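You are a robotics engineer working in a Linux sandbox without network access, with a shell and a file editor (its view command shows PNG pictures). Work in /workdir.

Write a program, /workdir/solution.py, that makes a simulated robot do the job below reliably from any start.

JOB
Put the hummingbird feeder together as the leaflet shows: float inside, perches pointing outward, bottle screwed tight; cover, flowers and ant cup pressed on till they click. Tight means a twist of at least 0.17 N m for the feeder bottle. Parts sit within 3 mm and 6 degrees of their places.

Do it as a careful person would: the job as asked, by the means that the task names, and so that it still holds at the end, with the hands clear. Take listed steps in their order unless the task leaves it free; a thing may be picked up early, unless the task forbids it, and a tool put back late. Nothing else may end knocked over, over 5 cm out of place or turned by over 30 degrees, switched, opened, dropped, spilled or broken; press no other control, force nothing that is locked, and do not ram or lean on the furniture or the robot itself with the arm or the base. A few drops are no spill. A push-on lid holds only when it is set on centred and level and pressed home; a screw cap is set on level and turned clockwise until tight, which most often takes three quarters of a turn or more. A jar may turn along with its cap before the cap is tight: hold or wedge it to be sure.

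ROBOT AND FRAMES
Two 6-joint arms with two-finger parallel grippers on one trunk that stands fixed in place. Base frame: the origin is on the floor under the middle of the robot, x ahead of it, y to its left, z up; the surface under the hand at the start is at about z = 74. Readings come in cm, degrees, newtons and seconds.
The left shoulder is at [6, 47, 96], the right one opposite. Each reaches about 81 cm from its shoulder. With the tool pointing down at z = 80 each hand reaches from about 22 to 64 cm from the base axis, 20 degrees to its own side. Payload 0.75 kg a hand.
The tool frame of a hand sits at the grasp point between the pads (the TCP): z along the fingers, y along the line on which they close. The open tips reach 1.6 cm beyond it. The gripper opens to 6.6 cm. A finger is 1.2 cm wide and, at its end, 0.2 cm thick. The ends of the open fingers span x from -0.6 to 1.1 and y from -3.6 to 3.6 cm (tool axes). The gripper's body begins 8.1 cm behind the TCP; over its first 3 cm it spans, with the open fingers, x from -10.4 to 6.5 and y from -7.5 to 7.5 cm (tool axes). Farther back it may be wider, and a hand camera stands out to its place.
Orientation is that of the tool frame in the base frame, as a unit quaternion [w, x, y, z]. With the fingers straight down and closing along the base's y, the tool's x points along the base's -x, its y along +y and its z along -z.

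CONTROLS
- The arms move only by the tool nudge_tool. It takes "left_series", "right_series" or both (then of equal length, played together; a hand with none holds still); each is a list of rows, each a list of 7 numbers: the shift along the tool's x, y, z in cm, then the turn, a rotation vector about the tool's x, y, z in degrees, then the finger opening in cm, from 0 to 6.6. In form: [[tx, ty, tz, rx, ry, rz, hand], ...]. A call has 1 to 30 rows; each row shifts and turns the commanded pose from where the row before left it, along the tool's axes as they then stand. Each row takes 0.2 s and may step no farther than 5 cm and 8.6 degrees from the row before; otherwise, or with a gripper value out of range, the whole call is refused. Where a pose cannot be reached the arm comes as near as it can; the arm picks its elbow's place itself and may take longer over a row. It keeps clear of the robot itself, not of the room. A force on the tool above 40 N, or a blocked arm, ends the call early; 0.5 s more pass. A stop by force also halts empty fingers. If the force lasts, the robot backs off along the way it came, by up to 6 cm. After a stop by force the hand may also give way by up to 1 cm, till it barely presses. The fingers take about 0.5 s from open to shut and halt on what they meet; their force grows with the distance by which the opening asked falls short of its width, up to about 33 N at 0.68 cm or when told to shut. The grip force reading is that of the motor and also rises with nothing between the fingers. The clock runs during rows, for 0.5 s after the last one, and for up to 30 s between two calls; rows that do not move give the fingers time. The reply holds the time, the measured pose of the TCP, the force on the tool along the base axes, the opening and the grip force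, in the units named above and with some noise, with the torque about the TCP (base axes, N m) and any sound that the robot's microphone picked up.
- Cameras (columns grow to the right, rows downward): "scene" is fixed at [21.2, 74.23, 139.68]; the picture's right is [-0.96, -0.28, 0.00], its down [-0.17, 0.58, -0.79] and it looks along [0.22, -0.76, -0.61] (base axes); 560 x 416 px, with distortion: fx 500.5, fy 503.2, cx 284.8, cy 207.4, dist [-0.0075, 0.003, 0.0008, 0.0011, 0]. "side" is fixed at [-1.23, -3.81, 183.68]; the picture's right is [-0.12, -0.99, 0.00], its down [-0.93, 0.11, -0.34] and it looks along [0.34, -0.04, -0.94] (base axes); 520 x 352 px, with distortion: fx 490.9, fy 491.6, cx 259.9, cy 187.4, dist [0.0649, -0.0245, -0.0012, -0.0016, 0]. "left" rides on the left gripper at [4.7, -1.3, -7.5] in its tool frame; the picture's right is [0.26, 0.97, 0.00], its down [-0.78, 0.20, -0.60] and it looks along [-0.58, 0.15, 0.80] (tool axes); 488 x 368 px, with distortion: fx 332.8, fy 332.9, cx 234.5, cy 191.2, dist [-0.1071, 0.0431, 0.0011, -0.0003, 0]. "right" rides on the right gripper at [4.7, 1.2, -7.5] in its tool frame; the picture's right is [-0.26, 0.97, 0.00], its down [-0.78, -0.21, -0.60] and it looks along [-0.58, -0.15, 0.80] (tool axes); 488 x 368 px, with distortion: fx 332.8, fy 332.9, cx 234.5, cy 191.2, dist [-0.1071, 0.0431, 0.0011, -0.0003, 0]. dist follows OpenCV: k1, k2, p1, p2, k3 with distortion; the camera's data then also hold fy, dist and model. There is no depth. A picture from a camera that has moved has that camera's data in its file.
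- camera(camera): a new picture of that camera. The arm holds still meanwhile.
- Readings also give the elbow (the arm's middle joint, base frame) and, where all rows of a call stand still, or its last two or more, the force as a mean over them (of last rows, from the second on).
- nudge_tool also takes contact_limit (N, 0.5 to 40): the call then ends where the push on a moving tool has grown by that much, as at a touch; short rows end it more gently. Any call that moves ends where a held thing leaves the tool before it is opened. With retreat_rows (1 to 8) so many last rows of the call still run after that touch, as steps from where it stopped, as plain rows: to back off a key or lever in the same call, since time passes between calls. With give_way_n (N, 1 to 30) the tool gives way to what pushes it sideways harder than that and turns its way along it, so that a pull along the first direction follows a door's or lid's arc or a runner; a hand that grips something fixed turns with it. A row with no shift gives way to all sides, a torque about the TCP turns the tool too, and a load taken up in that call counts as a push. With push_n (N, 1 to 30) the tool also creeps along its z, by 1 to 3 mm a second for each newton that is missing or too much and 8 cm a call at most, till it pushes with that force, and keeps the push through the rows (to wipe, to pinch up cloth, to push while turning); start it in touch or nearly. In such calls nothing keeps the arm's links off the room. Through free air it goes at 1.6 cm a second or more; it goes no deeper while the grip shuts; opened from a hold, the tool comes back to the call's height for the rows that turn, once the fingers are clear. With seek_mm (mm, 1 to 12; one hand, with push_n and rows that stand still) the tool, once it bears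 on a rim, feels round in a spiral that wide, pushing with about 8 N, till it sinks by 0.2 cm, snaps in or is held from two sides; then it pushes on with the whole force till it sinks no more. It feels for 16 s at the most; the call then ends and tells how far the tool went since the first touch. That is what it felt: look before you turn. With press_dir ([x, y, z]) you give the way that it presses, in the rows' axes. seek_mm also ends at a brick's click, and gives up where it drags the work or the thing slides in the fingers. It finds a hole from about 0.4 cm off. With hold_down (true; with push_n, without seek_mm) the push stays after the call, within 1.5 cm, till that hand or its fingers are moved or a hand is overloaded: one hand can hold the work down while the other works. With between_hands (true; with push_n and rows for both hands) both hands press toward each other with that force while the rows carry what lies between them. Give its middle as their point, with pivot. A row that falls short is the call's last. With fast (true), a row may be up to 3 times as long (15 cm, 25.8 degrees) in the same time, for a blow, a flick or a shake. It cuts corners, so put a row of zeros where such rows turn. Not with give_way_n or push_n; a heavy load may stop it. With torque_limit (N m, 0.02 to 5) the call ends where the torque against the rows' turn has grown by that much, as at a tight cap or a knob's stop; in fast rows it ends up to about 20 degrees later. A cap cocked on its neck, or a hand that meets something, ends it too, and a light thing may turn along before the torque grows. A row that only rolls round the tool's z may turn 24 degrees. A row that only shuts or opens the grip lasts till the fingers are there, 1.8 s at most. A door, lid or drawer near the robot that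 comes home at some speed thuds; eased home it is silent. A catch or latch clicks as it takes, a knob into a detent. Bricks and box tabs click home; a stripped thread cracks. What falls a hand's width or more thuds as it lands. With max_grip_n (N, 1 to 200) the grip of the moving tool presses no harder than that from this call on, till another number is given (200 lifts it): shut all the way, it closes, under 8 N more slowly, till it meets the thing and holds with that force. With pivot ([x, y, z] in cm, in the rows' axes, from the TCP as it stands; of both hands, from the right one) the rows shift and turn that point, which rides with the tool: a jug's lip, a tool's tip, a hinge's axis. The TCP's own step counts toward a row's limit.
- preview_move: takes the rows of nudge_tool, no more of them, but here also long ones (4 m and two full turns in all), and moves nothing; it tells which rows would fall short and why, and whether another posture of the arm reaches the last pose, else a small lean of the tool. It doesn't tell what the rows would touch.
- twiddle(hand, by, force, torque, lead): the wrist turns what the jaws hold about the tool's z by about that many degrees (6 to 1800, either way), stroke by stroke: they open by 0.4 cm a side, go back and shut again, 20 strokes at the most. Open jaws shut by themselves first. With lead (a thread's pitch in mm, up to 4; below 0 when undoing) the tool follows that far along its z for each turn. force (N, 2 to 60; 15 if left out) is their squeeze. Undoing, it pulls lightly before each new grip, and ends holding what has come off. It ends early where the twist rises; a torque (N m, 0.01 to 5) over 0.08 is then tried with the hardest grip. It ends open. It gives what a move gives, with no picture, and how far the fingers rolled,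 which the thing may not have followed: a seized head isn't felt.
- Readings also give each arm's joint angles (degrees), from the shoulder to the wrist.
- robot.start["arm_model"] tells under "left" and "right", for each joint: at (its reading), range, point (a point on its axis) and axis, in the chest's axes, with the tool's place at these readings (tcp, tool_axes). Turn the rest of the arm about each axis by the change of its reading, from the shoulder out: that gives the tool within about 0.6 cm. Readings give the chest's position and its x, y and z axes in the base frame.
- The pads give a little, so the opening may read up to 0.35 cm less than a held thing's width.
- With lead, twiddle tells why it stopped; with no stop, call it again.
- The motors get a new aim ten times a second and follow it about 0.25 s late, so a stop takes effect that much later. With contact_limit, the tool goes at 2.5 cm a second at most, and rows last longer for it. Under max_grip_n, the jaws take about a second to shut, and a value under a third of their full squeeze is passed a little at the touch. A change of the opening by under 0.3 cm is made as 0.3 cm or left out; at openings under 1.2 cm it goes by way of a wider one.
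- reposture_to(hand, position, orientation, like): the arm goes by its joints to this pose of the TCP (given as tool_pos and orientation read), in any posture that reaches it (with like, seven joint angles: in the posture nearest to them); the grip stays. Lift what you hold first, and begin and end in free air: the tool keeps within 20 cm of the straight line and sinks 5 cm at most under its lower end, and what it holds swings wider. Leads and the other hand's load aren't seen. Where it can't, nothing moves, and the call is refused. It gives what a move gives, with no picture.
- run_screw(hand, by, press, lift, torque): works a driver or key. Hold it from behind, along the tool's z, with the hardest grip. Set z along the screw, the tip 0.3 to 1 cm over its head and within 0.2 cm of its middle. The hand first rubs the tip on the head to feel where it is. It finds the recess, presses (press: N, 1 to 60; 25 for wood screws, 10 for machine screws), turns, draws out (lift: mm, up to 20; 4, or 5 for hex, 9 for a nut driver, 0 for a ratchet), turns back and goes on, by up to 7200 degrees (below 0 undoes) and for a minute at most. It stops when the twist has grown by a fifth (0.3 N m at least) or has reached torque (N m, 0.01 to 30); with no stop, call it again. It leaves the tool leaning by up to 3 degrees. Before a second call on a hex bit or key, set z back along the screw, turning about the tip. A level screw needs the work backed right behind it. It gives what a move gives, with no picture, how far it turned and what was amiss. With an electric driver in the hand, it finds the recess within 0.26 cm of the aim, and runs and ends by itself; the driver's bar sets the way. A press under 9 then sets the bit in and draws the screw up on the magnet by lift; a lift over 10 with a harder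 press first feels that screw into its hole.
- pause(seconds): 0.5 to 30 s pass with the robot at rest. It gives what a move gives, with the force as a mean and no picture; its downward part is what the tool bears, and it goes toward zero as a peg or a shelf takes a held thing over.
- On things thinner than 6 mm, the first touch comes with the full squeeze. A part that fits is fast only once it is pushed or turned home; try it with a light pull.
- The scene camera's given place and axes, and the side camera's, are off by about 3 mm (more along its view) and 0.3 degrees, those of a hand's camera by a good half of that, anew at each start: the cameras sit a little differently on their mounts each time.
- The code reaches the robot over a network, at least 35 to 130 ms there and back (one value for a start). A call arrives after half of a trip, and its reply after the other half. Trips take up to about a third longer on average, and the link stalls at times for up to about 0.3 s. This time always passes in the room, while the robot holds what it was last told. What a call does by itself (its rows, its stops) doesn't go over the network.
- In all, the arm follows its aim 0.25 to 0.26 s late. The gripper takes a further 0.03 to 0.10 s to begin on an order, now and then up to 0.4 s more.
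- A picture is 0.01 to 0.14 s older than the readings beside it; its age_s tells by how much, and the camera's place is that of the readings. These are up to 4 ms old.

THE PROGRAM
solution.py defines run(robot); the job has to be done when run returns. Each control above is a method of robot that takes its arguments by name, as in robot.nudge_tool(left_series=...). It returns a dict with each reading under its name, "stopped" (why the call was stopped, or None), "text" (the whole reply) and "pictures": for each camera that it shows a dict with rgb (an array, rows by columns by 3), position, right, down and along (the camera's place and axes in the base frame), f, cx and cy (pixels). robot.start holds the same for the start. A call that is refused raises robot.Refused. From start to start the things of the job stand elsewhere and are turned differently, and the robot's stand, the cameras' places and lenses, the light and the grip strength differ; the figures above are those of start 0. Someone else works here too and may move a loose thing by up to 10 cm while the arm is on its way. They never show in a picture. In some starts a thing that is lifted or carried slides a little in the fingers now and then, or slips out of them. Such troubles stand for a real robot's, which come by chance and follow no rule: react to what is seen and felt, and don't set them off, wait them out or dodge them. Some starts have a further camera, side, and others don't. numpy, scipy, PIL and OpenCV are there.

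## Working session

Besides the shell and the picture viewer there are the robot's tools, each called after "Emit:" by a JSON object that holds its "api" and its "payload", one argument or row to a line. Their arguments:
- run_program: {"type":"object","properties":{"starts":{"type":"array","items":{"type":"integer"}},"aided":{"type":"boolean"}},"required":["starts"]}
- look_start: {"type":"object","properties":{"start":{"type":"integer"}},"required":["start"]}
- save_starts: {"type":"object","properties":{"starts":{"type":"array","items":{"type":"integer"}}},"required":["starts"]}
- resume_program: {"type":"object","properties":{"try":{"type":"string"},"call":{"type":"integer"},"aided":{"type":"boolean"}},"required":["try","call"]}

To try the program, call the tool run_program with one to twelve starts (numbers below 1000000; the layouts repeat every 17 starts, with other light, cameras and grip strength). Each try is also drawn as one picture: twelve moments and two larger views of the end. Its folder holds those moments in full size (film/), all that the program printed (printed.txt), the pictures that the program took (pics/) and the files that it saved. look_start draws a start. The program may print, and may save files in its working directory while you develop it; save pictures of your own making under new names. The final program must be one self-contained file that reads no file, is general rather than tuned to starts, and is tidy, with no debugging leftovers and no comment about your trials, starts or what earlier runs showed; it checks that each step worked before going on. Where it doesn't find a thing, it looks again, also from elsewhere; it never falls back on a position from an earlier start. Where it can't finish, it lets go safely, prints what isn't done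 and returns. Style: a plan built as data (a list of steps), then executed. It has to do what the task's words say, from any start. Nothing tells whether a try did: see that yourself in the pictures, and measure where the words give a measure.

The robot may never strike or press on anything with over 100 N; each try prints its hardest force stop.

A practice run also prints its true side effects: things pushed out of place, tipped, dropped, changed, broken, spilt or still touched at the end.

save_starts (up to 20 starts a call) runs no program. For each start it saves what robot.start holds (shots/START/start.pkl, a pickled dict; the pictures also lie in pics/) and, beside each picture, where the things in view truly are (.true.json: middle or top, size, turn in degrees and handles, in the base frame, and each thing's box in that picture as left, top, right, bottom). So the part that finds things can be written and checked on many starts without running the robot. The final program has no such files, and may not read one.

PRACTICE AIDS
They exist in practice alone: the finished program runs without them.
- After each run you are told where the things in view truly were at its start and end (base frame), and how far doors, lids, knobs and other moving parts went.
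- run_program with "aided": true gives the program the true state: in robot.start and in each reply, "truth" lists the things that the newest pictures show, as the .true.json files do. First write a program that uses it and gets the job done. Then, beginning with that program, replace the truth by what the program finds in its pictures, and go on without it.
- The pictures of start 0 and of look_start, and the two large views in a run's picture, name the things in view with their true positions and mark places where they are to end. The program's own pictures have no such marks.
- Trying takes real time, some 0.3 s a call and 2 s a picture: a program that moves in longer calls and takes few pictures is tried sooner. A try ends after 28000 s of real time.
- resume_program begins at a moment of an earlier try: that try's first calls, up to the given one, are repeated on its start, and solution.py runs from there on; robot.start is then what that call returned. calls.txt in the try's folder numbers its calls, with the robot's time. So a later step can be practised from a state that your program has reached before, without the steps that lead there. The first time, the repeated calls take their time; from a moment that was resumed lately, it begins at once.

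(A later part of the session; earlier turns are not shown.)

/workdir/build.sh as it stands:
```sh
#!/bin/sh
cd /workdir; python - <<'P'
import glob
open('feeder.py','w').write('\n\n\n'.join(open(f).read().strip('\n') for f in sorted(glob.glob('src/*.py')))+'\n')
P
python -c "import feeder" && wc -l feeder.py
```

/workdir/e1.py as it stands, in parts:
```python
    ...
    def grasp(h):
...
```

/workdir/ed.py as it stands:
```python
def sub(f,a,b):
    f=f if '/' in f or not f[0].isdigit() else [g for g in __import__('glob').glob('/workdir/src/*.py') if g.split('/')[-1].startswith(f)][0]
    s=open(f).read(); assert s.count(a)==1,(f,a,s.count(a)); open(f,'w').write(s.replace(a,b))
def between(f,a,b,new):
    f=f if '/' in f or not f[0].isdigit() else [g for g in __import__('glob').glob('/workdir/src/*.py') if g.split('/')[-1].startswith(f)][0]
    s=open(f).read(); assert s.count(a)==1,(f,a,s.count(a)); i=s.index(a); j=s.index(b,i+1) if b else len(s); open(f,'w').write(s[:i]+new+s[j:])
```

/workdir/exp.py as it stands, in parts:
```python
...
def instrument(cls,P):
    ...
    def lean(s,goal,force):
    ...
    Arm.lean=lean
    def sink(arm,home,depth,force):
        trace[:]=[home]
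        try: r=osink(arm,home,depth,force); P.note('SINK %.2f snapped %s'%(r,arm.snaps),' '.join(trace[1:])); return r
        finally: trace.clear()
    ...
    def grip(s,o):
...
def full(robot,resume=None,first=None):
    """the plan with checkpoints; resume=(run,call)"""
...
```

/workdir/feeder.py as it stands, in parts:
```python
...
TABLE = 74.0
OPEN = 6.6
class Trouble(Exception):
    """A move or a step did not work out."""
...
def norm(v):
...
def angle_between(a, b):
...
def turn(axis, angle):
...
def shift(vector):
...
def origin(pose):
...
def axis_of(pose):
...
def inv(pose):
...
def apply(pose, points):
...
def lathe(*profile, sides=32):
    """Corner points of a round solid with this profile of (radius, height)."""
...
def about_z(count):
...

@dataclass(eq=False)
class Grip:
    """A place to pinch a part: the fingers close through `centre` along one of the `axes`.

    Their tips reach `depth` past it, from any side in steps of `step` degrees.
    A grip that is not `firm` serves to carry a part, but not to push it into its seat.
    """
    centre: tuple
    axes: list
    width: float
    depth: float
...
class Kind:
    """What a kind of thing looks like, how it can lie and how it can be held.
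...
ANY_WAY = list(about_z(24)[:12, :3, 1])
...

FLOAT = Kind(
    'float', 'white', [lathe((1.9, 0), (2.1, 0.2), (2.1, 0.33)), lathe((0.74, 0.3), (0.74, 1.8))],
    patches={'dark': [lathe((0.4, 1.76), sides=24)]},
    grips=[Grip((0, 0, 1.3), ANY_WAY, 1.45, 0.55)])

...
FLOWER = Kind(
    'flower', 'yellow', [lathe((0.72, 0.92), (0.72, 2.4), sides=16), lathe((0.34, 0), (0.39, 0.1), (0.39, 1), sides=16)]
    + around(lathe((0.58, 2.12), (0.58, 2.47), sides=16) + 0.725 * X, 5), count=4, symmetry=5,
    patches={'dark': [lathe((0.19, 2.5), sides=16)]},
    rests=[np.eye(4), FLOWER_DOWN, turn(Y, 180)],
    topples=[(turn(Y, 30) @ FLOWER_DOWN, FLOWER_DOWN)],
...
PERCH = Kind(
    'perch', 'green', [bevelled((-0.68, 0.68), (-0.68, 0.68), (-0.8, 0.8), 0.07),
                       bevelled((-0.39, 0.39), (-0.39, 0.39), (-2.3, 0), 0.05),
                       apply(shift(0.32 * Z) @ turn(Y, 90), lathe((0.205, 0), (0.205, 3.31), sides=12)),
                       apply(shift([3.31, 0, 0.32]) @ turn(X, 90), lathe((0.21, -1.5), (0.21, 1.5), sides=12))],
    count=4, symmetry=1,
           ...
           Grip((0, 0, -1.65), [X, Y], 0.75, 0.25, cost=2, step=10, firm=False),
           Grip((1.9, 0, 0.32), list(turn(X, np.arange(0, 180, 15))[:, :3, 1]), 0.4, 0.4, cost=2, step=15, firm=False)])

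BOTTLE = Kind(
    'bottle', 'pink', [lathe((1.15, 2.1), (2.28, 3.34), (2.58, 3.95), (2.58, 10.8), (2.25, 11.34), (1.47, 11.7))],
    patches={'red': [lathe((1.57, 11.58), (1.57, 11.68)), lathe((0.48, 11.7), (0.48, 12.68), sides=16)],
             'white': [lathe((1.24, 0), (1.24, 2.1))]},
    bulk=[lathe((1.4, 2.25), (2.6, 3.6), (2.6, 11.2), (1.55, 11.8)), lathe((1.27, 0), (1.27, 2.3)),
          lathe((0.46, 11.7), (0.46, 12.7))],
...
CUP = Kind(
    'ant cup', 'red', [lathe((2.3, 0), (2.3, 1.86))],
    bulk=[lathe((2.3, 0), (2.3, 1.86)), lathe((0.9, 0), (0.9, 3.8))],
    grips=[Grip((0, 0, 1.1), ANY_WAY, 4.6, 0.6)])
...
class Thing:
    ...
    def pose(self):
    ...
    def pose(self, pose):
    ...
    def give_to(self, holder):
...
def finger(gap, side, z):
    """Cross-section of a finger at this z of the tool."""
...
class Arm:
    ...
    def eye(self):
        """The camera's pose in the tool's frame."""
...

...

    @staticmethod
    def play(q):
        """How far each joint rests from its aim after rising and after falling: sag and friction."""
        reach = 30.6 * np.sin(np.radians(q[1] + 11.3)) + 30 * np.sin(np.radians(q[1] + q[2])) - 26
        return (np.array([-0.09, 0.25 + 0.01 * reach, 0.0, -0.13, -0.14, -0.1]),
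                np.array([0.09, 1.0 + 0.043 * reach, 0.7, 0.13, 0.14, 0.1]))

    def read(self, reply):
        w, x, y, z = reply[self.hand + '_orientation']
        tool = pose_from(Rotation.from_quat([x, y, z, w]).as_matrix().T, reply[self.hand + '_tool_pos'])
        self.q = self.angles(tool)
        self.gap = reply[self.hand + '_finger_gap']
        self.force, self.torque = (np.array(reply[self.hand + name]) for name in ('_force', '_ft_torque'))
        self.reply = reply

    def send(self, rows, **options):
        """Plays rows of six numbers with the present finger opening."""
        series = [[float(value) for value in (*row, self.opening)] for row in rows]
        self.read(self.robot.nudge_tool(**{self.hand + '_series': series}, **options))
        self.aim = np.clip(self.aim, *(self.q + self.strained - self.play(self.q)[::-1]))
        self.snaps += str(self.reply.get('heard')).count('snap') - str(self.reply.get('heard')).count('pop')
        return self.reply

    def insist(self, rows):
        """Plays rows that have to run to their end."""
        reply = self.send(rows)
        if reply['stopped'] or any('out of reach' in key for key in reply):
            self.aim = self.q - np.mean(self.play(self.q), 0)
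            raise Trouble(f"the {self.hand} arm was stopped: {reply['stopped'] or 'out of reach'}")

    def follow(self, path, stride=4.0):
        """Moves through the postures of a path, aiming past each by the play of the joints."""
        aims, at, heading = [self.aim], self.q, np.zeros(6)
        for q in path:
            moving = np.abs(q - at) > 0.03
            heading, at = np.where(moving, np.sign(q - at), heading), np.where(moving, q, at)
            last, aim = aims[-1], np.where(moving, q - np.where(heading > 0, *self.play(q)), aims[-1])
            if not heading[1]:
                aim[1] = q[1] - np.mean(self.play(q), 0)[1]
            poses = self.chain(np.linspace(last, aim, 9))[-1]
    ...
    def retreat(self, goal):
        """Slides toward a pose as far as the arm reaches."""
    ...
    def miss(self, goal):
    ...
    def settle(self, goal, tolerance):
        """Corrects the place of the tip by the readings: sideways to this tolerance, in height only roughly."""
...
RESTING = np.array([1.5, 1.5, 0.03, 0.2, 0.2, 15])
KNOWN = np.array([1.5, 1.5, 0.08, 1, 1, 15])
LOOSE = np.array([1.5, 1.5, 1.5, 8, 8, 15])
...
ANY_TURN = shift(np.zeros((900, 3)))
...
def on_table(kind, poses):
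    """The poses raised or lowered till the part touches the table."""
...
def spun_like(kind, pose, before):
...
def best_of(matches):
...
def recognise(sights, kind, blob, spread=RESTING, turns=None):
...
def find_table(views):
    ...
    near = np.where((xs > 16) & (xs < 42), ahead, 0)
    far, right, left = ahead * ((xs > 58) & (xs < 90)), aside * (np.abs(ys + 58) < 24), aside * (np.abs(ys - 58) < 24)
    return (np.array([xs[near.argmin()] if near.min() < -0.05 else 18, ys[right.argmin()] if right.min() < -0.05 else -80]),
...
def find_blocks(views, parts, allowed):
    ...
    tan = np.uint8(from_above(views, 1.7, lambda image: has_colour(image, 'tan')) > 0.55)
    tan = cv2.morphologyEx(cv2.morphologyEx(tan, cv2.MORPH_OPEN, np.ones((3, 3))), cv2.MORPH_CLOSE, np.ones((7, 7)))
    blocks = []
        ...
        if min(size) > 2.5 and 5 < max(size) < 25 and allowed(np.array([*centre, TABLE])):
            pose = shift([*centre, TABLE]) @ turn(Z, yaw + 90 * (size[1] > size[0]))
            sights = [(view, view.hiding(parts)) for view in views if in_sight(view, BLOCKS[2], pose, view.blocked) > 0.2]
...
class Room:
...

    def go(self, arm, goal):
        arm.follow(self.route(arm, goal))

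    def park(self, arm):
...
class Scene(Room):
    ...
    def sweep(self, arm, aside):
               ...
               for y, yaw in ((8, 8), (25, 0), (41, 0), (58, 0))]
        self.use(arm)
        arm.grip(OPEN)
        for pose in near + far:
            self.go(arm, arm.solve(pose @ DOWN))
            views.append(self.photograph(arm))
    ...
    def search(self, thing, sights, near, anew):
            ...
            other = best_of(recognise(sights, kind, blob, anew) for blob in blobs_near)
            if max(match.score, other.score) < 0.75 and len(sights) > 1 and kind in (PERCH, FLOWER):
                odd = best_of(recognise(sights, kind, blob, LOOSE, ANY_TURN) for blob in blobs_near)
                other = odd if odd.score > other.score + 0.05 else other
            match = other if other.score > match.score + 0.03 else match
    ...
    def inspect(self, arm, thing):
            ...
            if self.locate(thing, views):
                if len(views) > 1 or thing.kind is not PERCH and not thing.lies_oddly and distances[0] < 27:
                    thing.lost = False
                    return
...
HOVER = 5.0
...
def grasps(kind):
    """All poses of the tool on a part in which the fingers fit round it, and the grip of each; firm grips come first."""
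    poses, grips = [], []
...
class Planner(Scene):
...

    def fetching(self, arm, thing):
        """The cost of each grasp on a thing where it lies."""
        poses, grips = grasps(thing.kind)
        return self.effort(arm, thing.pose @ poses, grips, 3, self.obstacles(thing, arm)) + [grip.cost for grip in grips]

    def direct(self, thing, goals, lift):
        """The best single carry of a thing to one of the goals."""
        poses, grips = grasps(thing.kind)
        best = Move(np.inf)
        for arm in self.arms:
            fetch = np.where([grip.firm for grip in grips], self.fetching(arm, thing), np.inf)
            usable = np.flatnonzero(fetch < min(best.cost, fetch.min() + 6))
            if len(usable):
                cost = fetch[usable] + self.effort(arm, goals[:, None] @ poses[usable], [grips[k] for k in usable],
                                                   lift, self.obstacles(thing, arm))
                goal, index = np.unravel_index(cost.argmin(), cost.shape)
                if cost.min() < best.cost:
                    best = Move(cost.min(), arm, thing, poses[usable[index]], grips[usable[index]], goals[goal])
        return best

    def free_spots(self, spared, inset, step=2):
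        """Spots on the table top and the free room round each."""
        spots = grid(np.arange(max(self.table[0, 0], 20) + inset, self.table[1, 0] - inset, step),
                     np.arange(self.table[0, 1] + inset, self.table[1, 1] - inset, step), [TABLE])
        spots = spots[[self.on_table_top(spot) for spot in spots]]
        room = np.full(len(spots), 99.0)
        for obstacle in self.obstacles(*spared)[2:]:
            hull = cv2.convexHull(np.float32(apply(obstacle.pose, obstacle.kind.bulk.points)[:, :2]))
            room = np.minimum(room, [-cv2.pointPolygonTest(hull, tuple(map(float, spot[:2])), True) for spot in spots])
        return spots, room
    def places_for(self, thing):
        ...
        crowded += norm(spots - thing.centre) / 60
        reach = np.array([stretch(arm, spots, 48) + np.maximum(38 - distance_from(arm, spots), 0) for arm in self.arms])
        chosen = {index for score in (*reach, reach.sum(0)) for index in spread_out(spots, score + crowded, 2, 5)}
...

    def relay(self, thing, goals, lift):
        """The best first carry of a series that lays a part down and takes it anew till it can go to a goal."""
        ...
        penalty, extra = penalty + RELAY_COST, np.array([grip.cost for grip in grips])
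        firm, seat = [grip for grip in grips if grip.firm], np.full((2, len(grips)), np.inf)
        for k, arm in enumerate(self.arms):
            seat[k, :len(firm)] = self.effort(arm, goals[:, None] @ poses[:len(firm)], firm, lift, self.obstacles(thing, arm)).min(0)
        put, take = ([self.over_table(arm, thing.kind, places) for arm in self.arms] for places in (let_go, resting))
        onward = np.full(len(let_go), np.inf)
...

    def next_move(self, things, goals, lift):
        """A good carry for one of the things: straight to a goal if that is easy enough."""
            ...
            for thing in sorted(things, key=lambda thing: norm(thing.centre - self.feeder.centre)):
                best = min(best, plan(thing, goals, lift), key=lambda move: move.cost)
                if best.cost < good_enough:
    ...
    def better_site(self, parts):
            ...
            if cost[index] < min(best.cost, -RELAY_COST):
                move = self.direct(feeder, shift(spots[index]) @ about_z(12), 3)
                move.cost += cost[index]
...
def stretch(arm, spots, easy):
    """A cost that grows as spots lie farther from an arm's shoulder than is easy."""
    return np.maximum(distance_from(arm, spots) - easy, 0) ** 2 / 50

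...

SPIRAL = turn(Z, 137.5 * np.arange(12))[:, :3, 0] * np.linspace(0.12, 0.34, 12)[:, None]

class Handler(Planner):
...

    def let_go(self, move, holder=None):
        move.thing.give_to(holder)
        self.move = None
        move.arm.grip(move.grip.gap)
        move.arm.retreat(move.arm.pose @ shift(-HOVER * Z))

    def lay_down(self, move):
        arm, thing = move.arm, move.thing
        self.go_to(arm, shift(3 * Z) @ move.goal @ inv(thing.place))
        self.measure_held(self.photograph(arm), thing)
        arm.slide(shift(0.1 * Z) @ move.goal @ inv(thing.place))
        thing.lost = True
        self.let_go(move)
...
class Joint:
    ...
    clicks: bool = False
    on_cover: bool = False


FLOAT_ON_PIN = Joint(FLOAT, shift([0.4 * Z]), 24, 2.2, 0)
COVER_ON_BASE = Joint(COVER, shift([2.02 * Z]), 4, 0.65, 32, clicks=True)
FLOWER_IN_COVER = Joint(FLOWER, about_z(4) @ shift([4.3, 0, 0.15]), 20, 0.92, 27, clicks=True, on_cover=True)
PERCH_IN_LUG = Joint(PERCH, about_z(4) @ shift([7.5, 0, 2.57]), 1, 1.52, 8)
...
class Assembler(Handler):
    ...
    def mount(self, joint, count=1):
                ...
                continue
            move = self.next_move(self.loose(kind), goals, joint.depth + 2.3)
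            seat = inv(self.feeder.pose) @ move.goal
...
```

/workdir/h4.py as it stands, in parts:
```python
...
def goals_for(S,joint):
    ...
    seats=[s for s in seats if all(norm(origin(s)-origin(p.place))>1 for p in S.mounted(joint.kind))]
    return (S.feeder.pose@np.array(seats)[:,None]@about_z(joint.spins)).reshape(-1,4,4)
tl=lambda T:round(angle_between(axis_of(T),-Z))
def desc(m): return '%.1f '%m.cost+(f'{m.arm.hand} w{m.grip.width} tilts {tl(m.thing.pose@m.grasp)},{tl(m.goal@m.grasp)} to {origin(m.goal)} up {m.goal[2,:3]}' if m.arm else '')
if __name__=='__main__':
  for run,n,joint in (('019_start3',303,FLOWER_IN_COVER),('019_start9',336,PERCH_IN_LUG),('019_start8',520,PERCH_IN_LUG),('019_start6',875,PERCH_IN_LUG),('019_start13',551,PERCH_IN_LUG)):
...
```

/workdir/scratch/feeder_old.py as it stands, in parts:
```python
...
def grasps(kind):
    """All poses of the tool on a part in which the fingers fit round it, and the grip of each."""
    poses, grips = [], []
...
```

View /workdir/view/a.png

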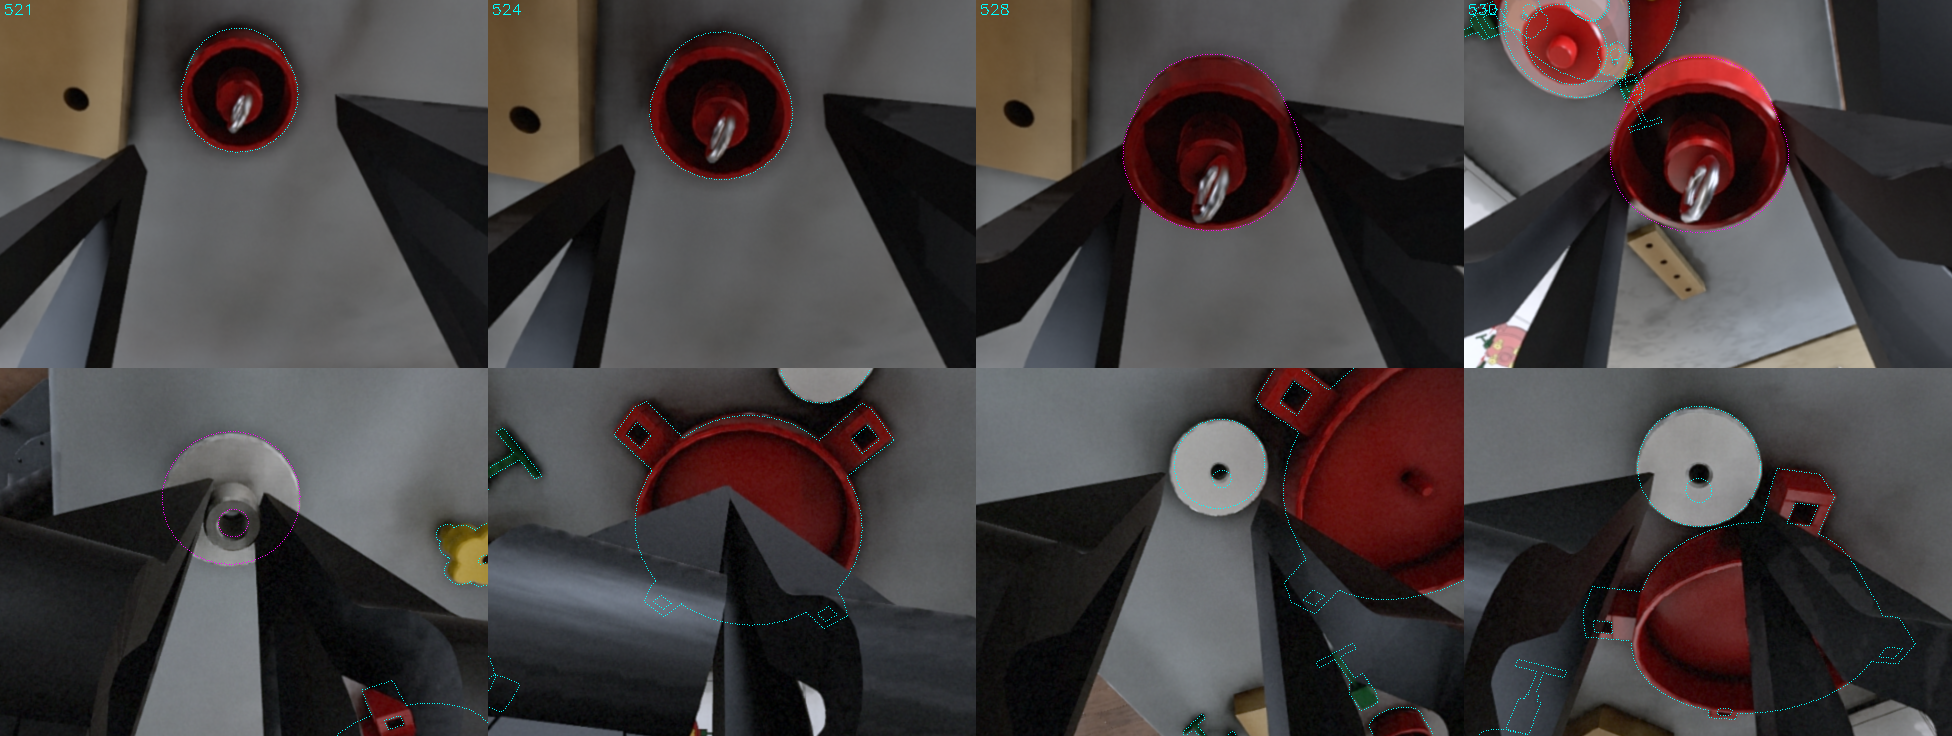

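```bash
cd /workdir && python - <<'P'
from ed import *
# float rests
sub('10','''FLOAT = Kind(
    'float', 'white', [lathe((1.9, 0), (2.1, 0.2), (2.1, 0.33)), lathe((0.74, 0.3), (0.74, 1.8))],
    patches={'dark': [lathe((0.4, 1.76), sides=24)]},
    grips=[Grip((0, 0, 1.3), ANY_WAY, 1.45, 0.55)])''','''FLOAT_ASLANT = turn(Y, 132.8)
FLOAT = Kind(
    'float', 'white', [lathe((1.9, 0), (2.1, 0.2), (2.1, 0.33)), lathe((0.74, 0.3), (0.74, 1.8))],
    patches={'dark': [lathe((0.4, 1.76), sides=24)]},
    rests=[np.eye(4), FLOAT_ASLANT, turn(Y, 180)],
    topples=[(turn(Y, 35), np.eye(4)), (turn(Y, 60), np.eye(4)), (turn(Y, 110), FLOAT_ASLANT)],
    grips=[Grip((0, 0, 1.3), ANY_WAY, 1.45, 0.55), Grip((0, 0, 0.25), ANY_WAY, 4.2, 0.55, cost=2, firm=False)])''')
# table edges, blocks
sub('35','aside * (np.abs(ys + 58) < 24), aside * (np.abs(ys - 58) < 24)','aside * (np.abs(ys + 63.5) < 18.5), aside * (np.abs(ys - 63.5) < 18.5)')
between('35','''    tan = cv2.morphologyEx(cv2.morphologyEx(tan''','''            pose = shift([*centre, TABLE])''','''    tan, blocks = cv2.morphologyEx(tan, cv2.MORPH_OPEN, np.ones((3, 3))), []
    for contour in (contour for mask in (cv2.morphologyEx(tan, cv2.MORPH_CLOSE, np.ones((7, 7))), tan)
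                    for contour in cv2.findContours(mask, cv2.RETR_EXTERNAL, cv2.CHAIN_APPROX_SIMPLE)[0]):
        centre, size, yaw = cv2.minAreaRect(np.float32(MAP[contour[:, 0, 1], contour[:, 0, 0], :2]))
        spot = np.array([*centre, TABLE])
        if min(size) > 2.5 and 5 < max(size) < 25 and allowed(spot) and all(block.distance(spot[None]) > 1 for block in blocks):
''')
sub('35','pose = shift([*centre, TABLE]) @ turn','pose = shift(spot) @ turn')
# stalls, opening
sub('50','''    def go(self, arm, goal):
        arm.follow(self.route(arm, goal))
''','''    def go(self, arm, goal, tries=3):
        """Moves an arm to a posture; if it only stalls under its own weight, it sets off again."""
        path = self.route(arm, goal)
        try:
            arm.follow(path)
        except Trouble:
            if tries == 1 or 'blocked' not in str(arm.reply['stopped']) or norm(arm.force) > 12:
                raise
            self.go(arm, goal, tries - 1)

    def open_if_free(self, arm, gap, *spared):
        """Opens the fingers this far if there is room for them."""
        if arm.gap < gap - 0.4 and self.clearance(arm, arm.q[None], gap, self.obstacles(*spared))[0] > 0.15:
            arm.grip(gap)
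''')
# looking again
sub('60','''            if max(match.score, other.score) < 0.75 and len(sights) > 1 and kind in (PERCH, FLOWER):
                odd = best_of(recognise(sights, kind, blob, LOOSE, ANY_TURN) for blob in blobs_near)
''','''            if max(match.score, other.score) < 0.75 and len(sights) > 1 and thing is not self.feeder:
                turns = ANY_TURN if kind in (PERCH, FLOWER, FLOAT) else None
                odd = best_of(recognise(sights, kind, blob, LOOSE, turns) for blob in blobs_near)
''')
sub('60','''        self.use(arm)
        size, postures, views = thing.kind.looks.radius, [], []
''','''        self.use(arm)
        self.open_if_free(arm, OPEN)
        size, expected, postures, views = thing.kind.looks.radius, thing.centre, [], []
''')
sub('60','''                if len(views) > 1 or thing.kind is not PERCH and not thing.lies_oddly and distances[0] < 27:
''','''                plain = thing.kind is not PERCH and not thing.lies_oddly and norm(thing.centre - expected) < 1.5
                if len(views) > 1 or plain and not attempt:
''')
# planner
sub('70','''@dataclass
class Move:''','''@dataclass
class Goals:
    """The poses in which a thing may end, the height from which it is lowered and the force that presses it home."""
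    poses: np.ndarray
    lift: float
    force: float = 0


@dataclass
class Move:''')
between('70','''    def fetching(self, arm, thing):''','''    def free_spots(''','''    def fetching(self, arm, thing):
        """The cost of each grasp on a thing where it lies."""
        poses, grips = grasps(thing.kind)
        others = [other for other in self.obstacles(arm) if other is not thing]
        return self.effort(arm, thing.pose @ poses, grips, 3, others) + [grip.cost for grip in grips]

    def seating(self, arm, thing, goals, chosen):
        """The cost of each goal with each chosen grasp; a part is best held toward the camera and pressed from above."""
        poses, grips = grasps(thing.kind)
        tools = goals.poses[:, None] @ poses[chosen]
        unseen = np.maximum(0.2 - apply(inv(poses[chosen]), thing.kind.looks.centre)[:, 0, 0], 0)
        aslant = goals.force / 27 * (angle_between(axis_of(tools), -Z) / 30) ** 4
        return self.effort(arm, tools, [grips[k] for k in chosen], goals.lift, self.obstacles(thing, arm)) + unseen + aslant

    def direct(self, thing, goals):
        """The best single carry of a thing to one of the goals."""
        poses, grips = grasps(thing.kind)
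        best = Move(np.inf)
        for arm in self.arms:
            fetch = np.where([grip.firm for grip in grips], self.fetching(arm, thing), np.inf)
            usable = np.flatnonzero(fetch < min(best.cost, fetch.min() + 6))
            if len(usable):
                cost = fetch[usable] + self.seating(arm, thing, goals, usable)
                goal, index = np.unravel_index(cost.argmin(), cost.shape)
                if cost.min() < best.cost:
                    best = Move(cost.min(), arm, thing, poses[usable[index]], grips[usable[index]], goals.poses[goal])
        return best

''')
sub('70','def relay(self, thing, goals, lift):','def relay(self, thing, goals):')
sub('70','''        firm, seat = [grip for grip in grips if grip.firm], np.full((2, len(grips)), np.inf)
        for k, arm in enumerate(self.arms):
            seat[k, :len(firm)] = self.effort(arm, goals[:, None] @ poses[:len(firm)], firm, lift, self.obstacles(thing, arm)).min(0)
''','''        firm, seat = np.flatnonzero([grip.firm for grip in grips]), np.full((2, len(grips)), np.inf)
        for k, arm in enumerate(self.arms):
            seat[k, firm] = self.seating(arm, thing, goals, firm).min(0)
''')
sub('70','and the grip of each; firm grips come first."""','and the grip of each."""')
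sub('70','def next_move(self, things, goals, lift):','def next_move(self, things, goals):')
sub('70','plan(thing, goals, lift)','plan(thing, goals)')
sub('70','self.direct(feeder, shift(spots[index]) @ about_z(12), 3)','self.direct(feeder, Goals(shift(spots[index]) @ about_z(12), 3))')
sub('70','''[stretch(arm, spots, 48) + np.maximum(38 - distance_from(arm, spots), 0) for arm in self.arms]''','''[stretch(arm, spots, 48) for arm in self.arms]''')
sub('70','''    """A cost that grows as spots lie farther from an arm's shoulder than is easy."""
    return np.maximum(distance_from(arm, spots) - easy, 0) ** 2 / 50''','''    """A cost that grows as spots lie farther from an arm's shoulder than is easy, or very close to it."""
    distance = distance_from(arm, spots)
    return (distance - np.clip(distance, 43, easy)) ** 2 / 50''')
sub('90','move = self.next_move(self.loose(kind), goals, joint.depth + 2.3)','move = self.next_move(self.loose(kind), Goals(goals, joint.depth + 2.3, joint.force))')
sub('90','''    on_cover: bool = False

''','''    on_cover: bool = False

    def has_entered(self, height):
        return height < max(self.depth - 0.4, 0.6 * self.depth)

''')
# skills
sub('80','SPIRAL = turn(Z, 137.5 * np.arange(12))[:, :3, 0] * np.linspace(0.12, 0.34, 12)[:, None]','PROBES = turn(Z, 137.5 * np.arange(8))[:, :3, 0] * np.r_[0, np.linspace(0.15, 0.32, 7)][:, None]')
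between('80','    def let_go(','    def lay_down(','''    def let_go(self, move, holder=None):
        """Opens the hand and draws it back; over the table it opens wide, so that nothing stays hooked on a finger."""
        arm, wide = move.arm, min(move.grip.gap + 2.5 * (holder is None), OPEN)
        move.thing.give_to(holder)
        self.move = None
        arm.grip(move.grip.gap)
        for back in (1.5, HOVER - 1.5):
            self.open_if_free(arm, wide, move.thing)
            arm.retreat(arm.pose @ shift(-back * Z))
        self.open_if_free(arm, wide, move.thing)

''')
between('80','''    @staticmethod
    def sink(''',None,'''    @staticmethod
    def sink(arm, home, joint):
        """Lowers the held part till it is home or on the rim, pressing harder where it sticks; returns its height."""
        height, push, arm.snaps = -arm.miss(home)[2], 0, 0
        for _ in range(40):
            inside = joint.has_entered(height)
            arm.lean(shift((height - (0.4 if inside and height > 0.6 else 0.22)) * Z) @ home, push)
            progress, height = height + arm.miss(home)[2], -arm.miss(home)[2]
            if arm.snaps > 0 or height < (-0.5 if joint.force else 0.15):
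                break
            if progress > 0.06:
                continue
            if inside and arm.force[2] < max(joint.force, 5) and push < 36:
                push += 3.5 if arm.force[2] > 5 else 1.5
            elif not inside and push < (4 if arm.force[2] < 3 else 1):
                push += 1.5
            else:
                break
        arm.lean(arm.pose, 0)
        return height

    def insert(self, move, seat, joint):
        """Puts the held part into its seat and lets go. Where it meets the rim, it tries spots round about."""
        arm = move.arm
        for _ in range(3):
            home, height = self.line_up(move, seat, joint.depth), joint.depth
            for aside in apply(turn(Z, self.random.uniform(0, 360)), PROBES):
                arm.settle(shift(aside + (height + 0.5) * Z) @ home, 0.06)
                height = self.sink(arm, shift(aside) @ home, joint)
                if arm.snaps > 0 if joint.clicks else abs(height) < 0.45:
                    self.let_go(move, self.feeder)
                    move.thing.place = seat
                    return
                if joint.has_entered(height) or height > joint.depth + 0.6:
                    break
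                arm.retreat(shift(0.6 * Z) @ arm.pose)
            arm.retreat(shift((joint.depth + 2 + arm.miss(home)[2]) * Z) @ arm.pose)
        raise Trouble(f'the {move.thing.kind.name} does not go home')
''')
s=open('exp.py').read()
s=s.replace("def sink(arm,home,depth,force):","def sink(arm,home,joint):").replace("osink(arm,home,depth,force)","osink(arm,home,joint)")
open('exp.py','w').write(s)
s=open('h4.py').read()
s=s.replace("return (S.feeder.pose@np.array(seats)[:,None]@about_z(joint.spins)).reshape(-1,4,4)","return Goals((S.feeder.pose@np.array(seats)[:,None]@about_z(joint.spins)).reshape(-1,4,4),joint.depth+2.3,joint.force)")
s=s[:s.index("if __name__")]+"def at(run,n): return state.restore(F,Assembler,None,f'runs/{run}/state_{n}.pkl')[0]\n"
open('h4.py','w').write(s)
P
./build.sh; python q2.py 020_start4 | tail -8; cat > q3.py <<'P'
from h4 import *
S=trouble('020_start1',191); S.table[1,1]=80
t=S.loose(FLOAT)[0]; print(len(grasps(FLOAT)[0]))
t.pose=on_table(FLOAT,shift([35.8,15.5,0])@turn(Y,180)); g=goals_for(S,FLOAT_ON_PIN)
for i in range(4):
    t0=time.time(); m=S.next_move([t],g); print(desc(m),time.time()-t0)
    if m.rest is None: break
    t.pose=spun_like(FLOAT,m.rest,m.rest)
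for yaw in range(0,360,60):
    t.pose=on_table(FLOAT,shift([33,20,0])@turn(Z,yaw)@FLOAT_ASLANT); print(yaw,desc(S.next_move([t],g)))
V,_=views_of('020_start1',lambda n:n in(172,174,176,178))
for ns in((174,),(176,),(174,176),(172,174)):
    t.pose=on_table(FLOAT,shift([36,15,0])); t.lost=True
    m=S.search(t,[S.sight(V[n],t) for n in ns],KNOWN,RESTING); print(ns,m.score,origin(m.pose),m.pose[2,:3])
S=at('020_start7',308); print(desc(m:=S.better_site(S.loose(PERCH)+S.loose(BOTTLE)+S.loose(CUP))), m.arm and m.grasp[:3,1])
P
python q3.py
```

```text
1994 feeder.py
    [3.5 3.5 1.8] [ 44. -19.  74.] 0.9 0.86
    [3.5 3.5 1.8] [ 44. -19.  74.] 0.9 0.87
    [10.   3.5  1.8] [ 34. -28.  74.] 0.92 0.89
    [10.   3.5  1.8] [ 34. -28.  74.] 0.92 0.89
    [10.   3.5  1.8] [ 34. -28.  74.] 0.92 0.89
    [8.  2.  1.6] [ 32. -30.  74.] 0.57 0.49
    [8.  2.  1.6] [ 32. -30.  74.] 0.57 0.5
    [8.  2.  1.6] [ 32. -26.  74.] 0.58 0.51
1728
18.9 left w4.2 tilts 23,25 to [29.87 11.21 75.77] up [-0.73  0.   -0.68] 2.612720489501953
17.0 left w4.2 tilts 2,2 to [29.79 11.54 75.77] up [-0.73  0.   -0.68] 2.442960500717163
17.0 left w4.2 tilts 2,2 to [29.54 11.79 75.77] up [-0.73  0.   -0.68] 2.6841375827789307
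12.7 left w4.2 tilts 28,45 to [29.21  5.99 75.72] up [-0.87  0.    0.5 ] 2.5669116973876953
0 11.4 left w4.2 tilts 28,45 to [29.6  11.89 75.72] up [-0.87  0.    0.5 ]
60 13.8 left w4.2 tilts 38,40 to [29.89 11.6  75.72] up [-0.87  0.    0.5 ]
120 15.7 left w4.2 tilts 38,40 to [29.6   9.89 75.72] up [-0.87  0.    0.5 ]
180 11.6 left w4.2 tilts 35,38 to [29.99 11.21 75.72] up [-0.87  0.    0.5 ]
240 11.4 left w4.2 tilts 43,30 to [29.6  11.89 75.72] up [-0.87  0.    0.5 ]
300 11.4 left w4.2 tilts 28,45 to [29.6  11.89 75.72] up [-0.87  0.    0.5 ]
(174,) 0.937653213052089 [36.11 15.58 75.88] [-0.  0. -1.]
(176,) 0.9298470229605391 [36.09 15.59 75.86] [ 0.  0. -1.]
(174, 176) 0.9172156364415788 [36.1  15.59 75.89] [ 0.  0. -1.]
(172, 174) 0.8070047121904216 [36.1  15.57 75.84] [ 0.  0. -1.]
-7.7 right w3.9 tilts 30,30 to [ 55.2 -41.6  74. ] up [0. 0. 1.] [-0.71 -0.71  0.  ]
```

```bash
cd /workdir && python - <<'P'
from ed import *
between('70','''        best = Move(np.inf)
        for k, arm in enumerate(self.arms):
            cost = self.fetching(arm, thing) + put[k]''','''    def next_move(''','''
        def among_obstacles(arm, pose, strain, other_costs):
            few = np.argsort(strain + other_costs)[:40]
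            cost = other_costs[few] + self.effort(arm, pose @ poses[few], [grips[i] for i in few], 3, self.obstacles(thing, arm))
            return cost.min(), few[cost.argmin()]

        best = Move(np.inf)
        for k, arm in enumerate(self.arms):
            fetch = self.fetching(arm, thing)
            hope = (fetch + put[k]).min(1) + penalty + onward
            for place in np.argsort(hope)[:40]:
                if hope[place] < best.cost - 1:
                    cost, index = among_obstacles(arm, let_go[place], put[k][place], fetch)
                    cost += penalty[place] + min(among_obstacles(taker, resting[place], take[j][place], held[j] + extra)[0]
                                                 for j, taker in enumerate(self.arms))
                    if cost < best.cost:
                        best = Move(cost, arm, thing, poses[index], grips[index], let_go[place], resting[place])
        return best

''')
P
./build.sh; cat > q3.py <<'P'
from h4 import *
def chain(S,t,joint):
    g=goals_for(S,joint)
    for i in range(5):
        t0=time.time(); m=S.next_move([t],g); print('  ',desc(m),'%.1fs'%(time.time()-t0))
        if m.rest is None: break
        t.pose=m.rest if t.kind.symmetry else spun_like(t.kind,m.rest,m.rest)
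S=trouble('020_start1',191); S.table[1,1]=80
t=S.loose(FLOAT)[0]
t.pose=on_table(FLOAT,shift([35.8,15.5,0])@turn(Y,180)); chain(S,t,FLOAT_ON_PIN)
for run,n,joint in (('020_start11',454,PERCH_IN_LUG),('020_start5',547,FLOWER_IN_COVER),('020_start7',402,PERCH_IN_LUG)):
    S=trouble(run,n); print(run)
    for t in S.all_of(joint.kind):
        if t.holder is not S.feeder:
            if t.holder: t.give_to(None); t.pose=on_table(t.kind,shift([35.3,-6.7,0])@turn(Z,30)@t.kind.rests[1 if t.kind is FLOWER else 0])
            print(' ',t.centre); chain(S,t,joint)
for run in('020_start7','020_start10','020_start15','020_start16','020_start5'):
    n=logged(run,'STEP 9')[0]; S=at(run,n); print(run,S.loose(BOTTLE)[0].centre); chain(S,S.loose(BOTTLE)[0],BOTTLE_IN_NECK)
P
python q3.py
```

```text
2000 feeder.py
   19.0 left w4.2 tilts 23,25 to [28.88 10.64 75.77] up [-0.73  0.   -0.68] 3.3s
   11.3 left w4.2 tilts 35,38 to [29.6  11.89 75.72] up [-0.87  0.    0.5 ] 2.3s
   0.8 left w1.45 tilts 0,0 to [44.38 11.2  74.4 ] up [-0.  0.  1.] 1.4s
020_start11
  [ 54.28 -35.12  74.93]
   17.0 right w0.4 tilts 30,58 to [ 54.37 -37.36  76.31] up [0.24 0.   0.97] 1.2s
   2.0 right w1.3 tilts 23,15 to [39.76  1.65 76.62] up [0.   0.01 1.  ] 0.2s
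020_start5
  [36.29 -6.08 74.73]
   10.6 right w2.54 tilts 15,53 to [ 55.18 -50.72  74.  ] up [0. 0. 1.] 3.6s
   0.8 right w2.48 tilts 0,0 to [ 43.95 -47.96  76.17] up [ 0. -0.  1.] 1.9s
  [49.49 25.26 75.23]
   6.8 left w2.48 tilts 15,15 to [43.18 -2.72 74.  ] up [0. 0. 1.] 3.1s
   0.4 right w2.48 tilts 7,7 to [ 43.95 -47.96  76.17] up [-0. -0.  1.] 1.8s
  [64.04 40.93 75.23]
   7.4 left w2.48 tilts 7,7 to [37.28  9.18 74.  ] up [0. 0. 1.] 2.9s
   2.2 right w2.48 tilts 23,23 to [ 39.48 -52.08  76.17] up [-0. -0.  1.] 1.5s
020_start7
  [30.11  7.17 74.56]
   5.9 left w1.3 tilts 2,2 to [33.59  6.55 76.03] up [-0.61  0.    0.79] 1.0s
   2.5 right w1.3 tilts 23,15 to [ 62.46 -39.21  76.69] up [-0. -0.  1.] 0.3s
  [35.87 -6.37 74.56]
   9.9 right w0.4 tilts 8,8 to [39.59  0.55 76.03] up [-0.61  0.    0.79] 1.1s
   2.3 right w1.3 tilts 23,15 to [ 62.46 -39.21  76.69] up [-0. -0.  1.] 0.4s
  [58.42  2.75 74.56]
   15.9 left w0.4 tilts 35,30 to [31.92 -3.15 76.32] up [-0.17  0.    0.98] 0.8s
   1.8 right w1.3 tilts 23,15 to [ 62.46 -39.21  76.69] up [-0. -0.  1.] 0.3s
020_start7 [ 69.74 -25.51  76.6 ]
   7.9 right w5.2 tilts 37,52 to [ 56.05 -43.23  78.22] up [-0. -0.  1.] 2.6s
020_start10 [ 47.84 -47.78  76.58]
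   6.6 right w5.2 tilts 45,45 to [40.28 -7.7  77.95] up [-0. -0.  1.] 0.7s
020_start15 [26.05 23.23 76.6 ]
   6.5 left w5.2 tilts 45,45 to [35.46  2.2  77.96] up [-0.  0.  1.] 0.8s
020_start16 [ 28.05 -33.02  76.59]
   13.1 right w5.2 tilts 0,0 to [30.02 15.32 76.6 ] up [-1.  0.  0.] 3.3s
   7.3 right w5.2 tilts 38,52 to [ 48.17 -36.63  77.97] up [-0. -0.  1.] 0.9s
020_start5 [58.46 -9.15 80.93]
   3.4 right w5.2 tilts 31,30 to [ 39.81 -47.8   78.05] up [ 0. -0.  1.] 1.5s
```

```bash
cd /workdir && python - <<'P'
from ed import *
sub('10','0.4, 0.4, cost=2, step=15','0.4, 0.4, cost=3.5, step=15')
P
./build.sh
```

```text
2000 feeder.py
```

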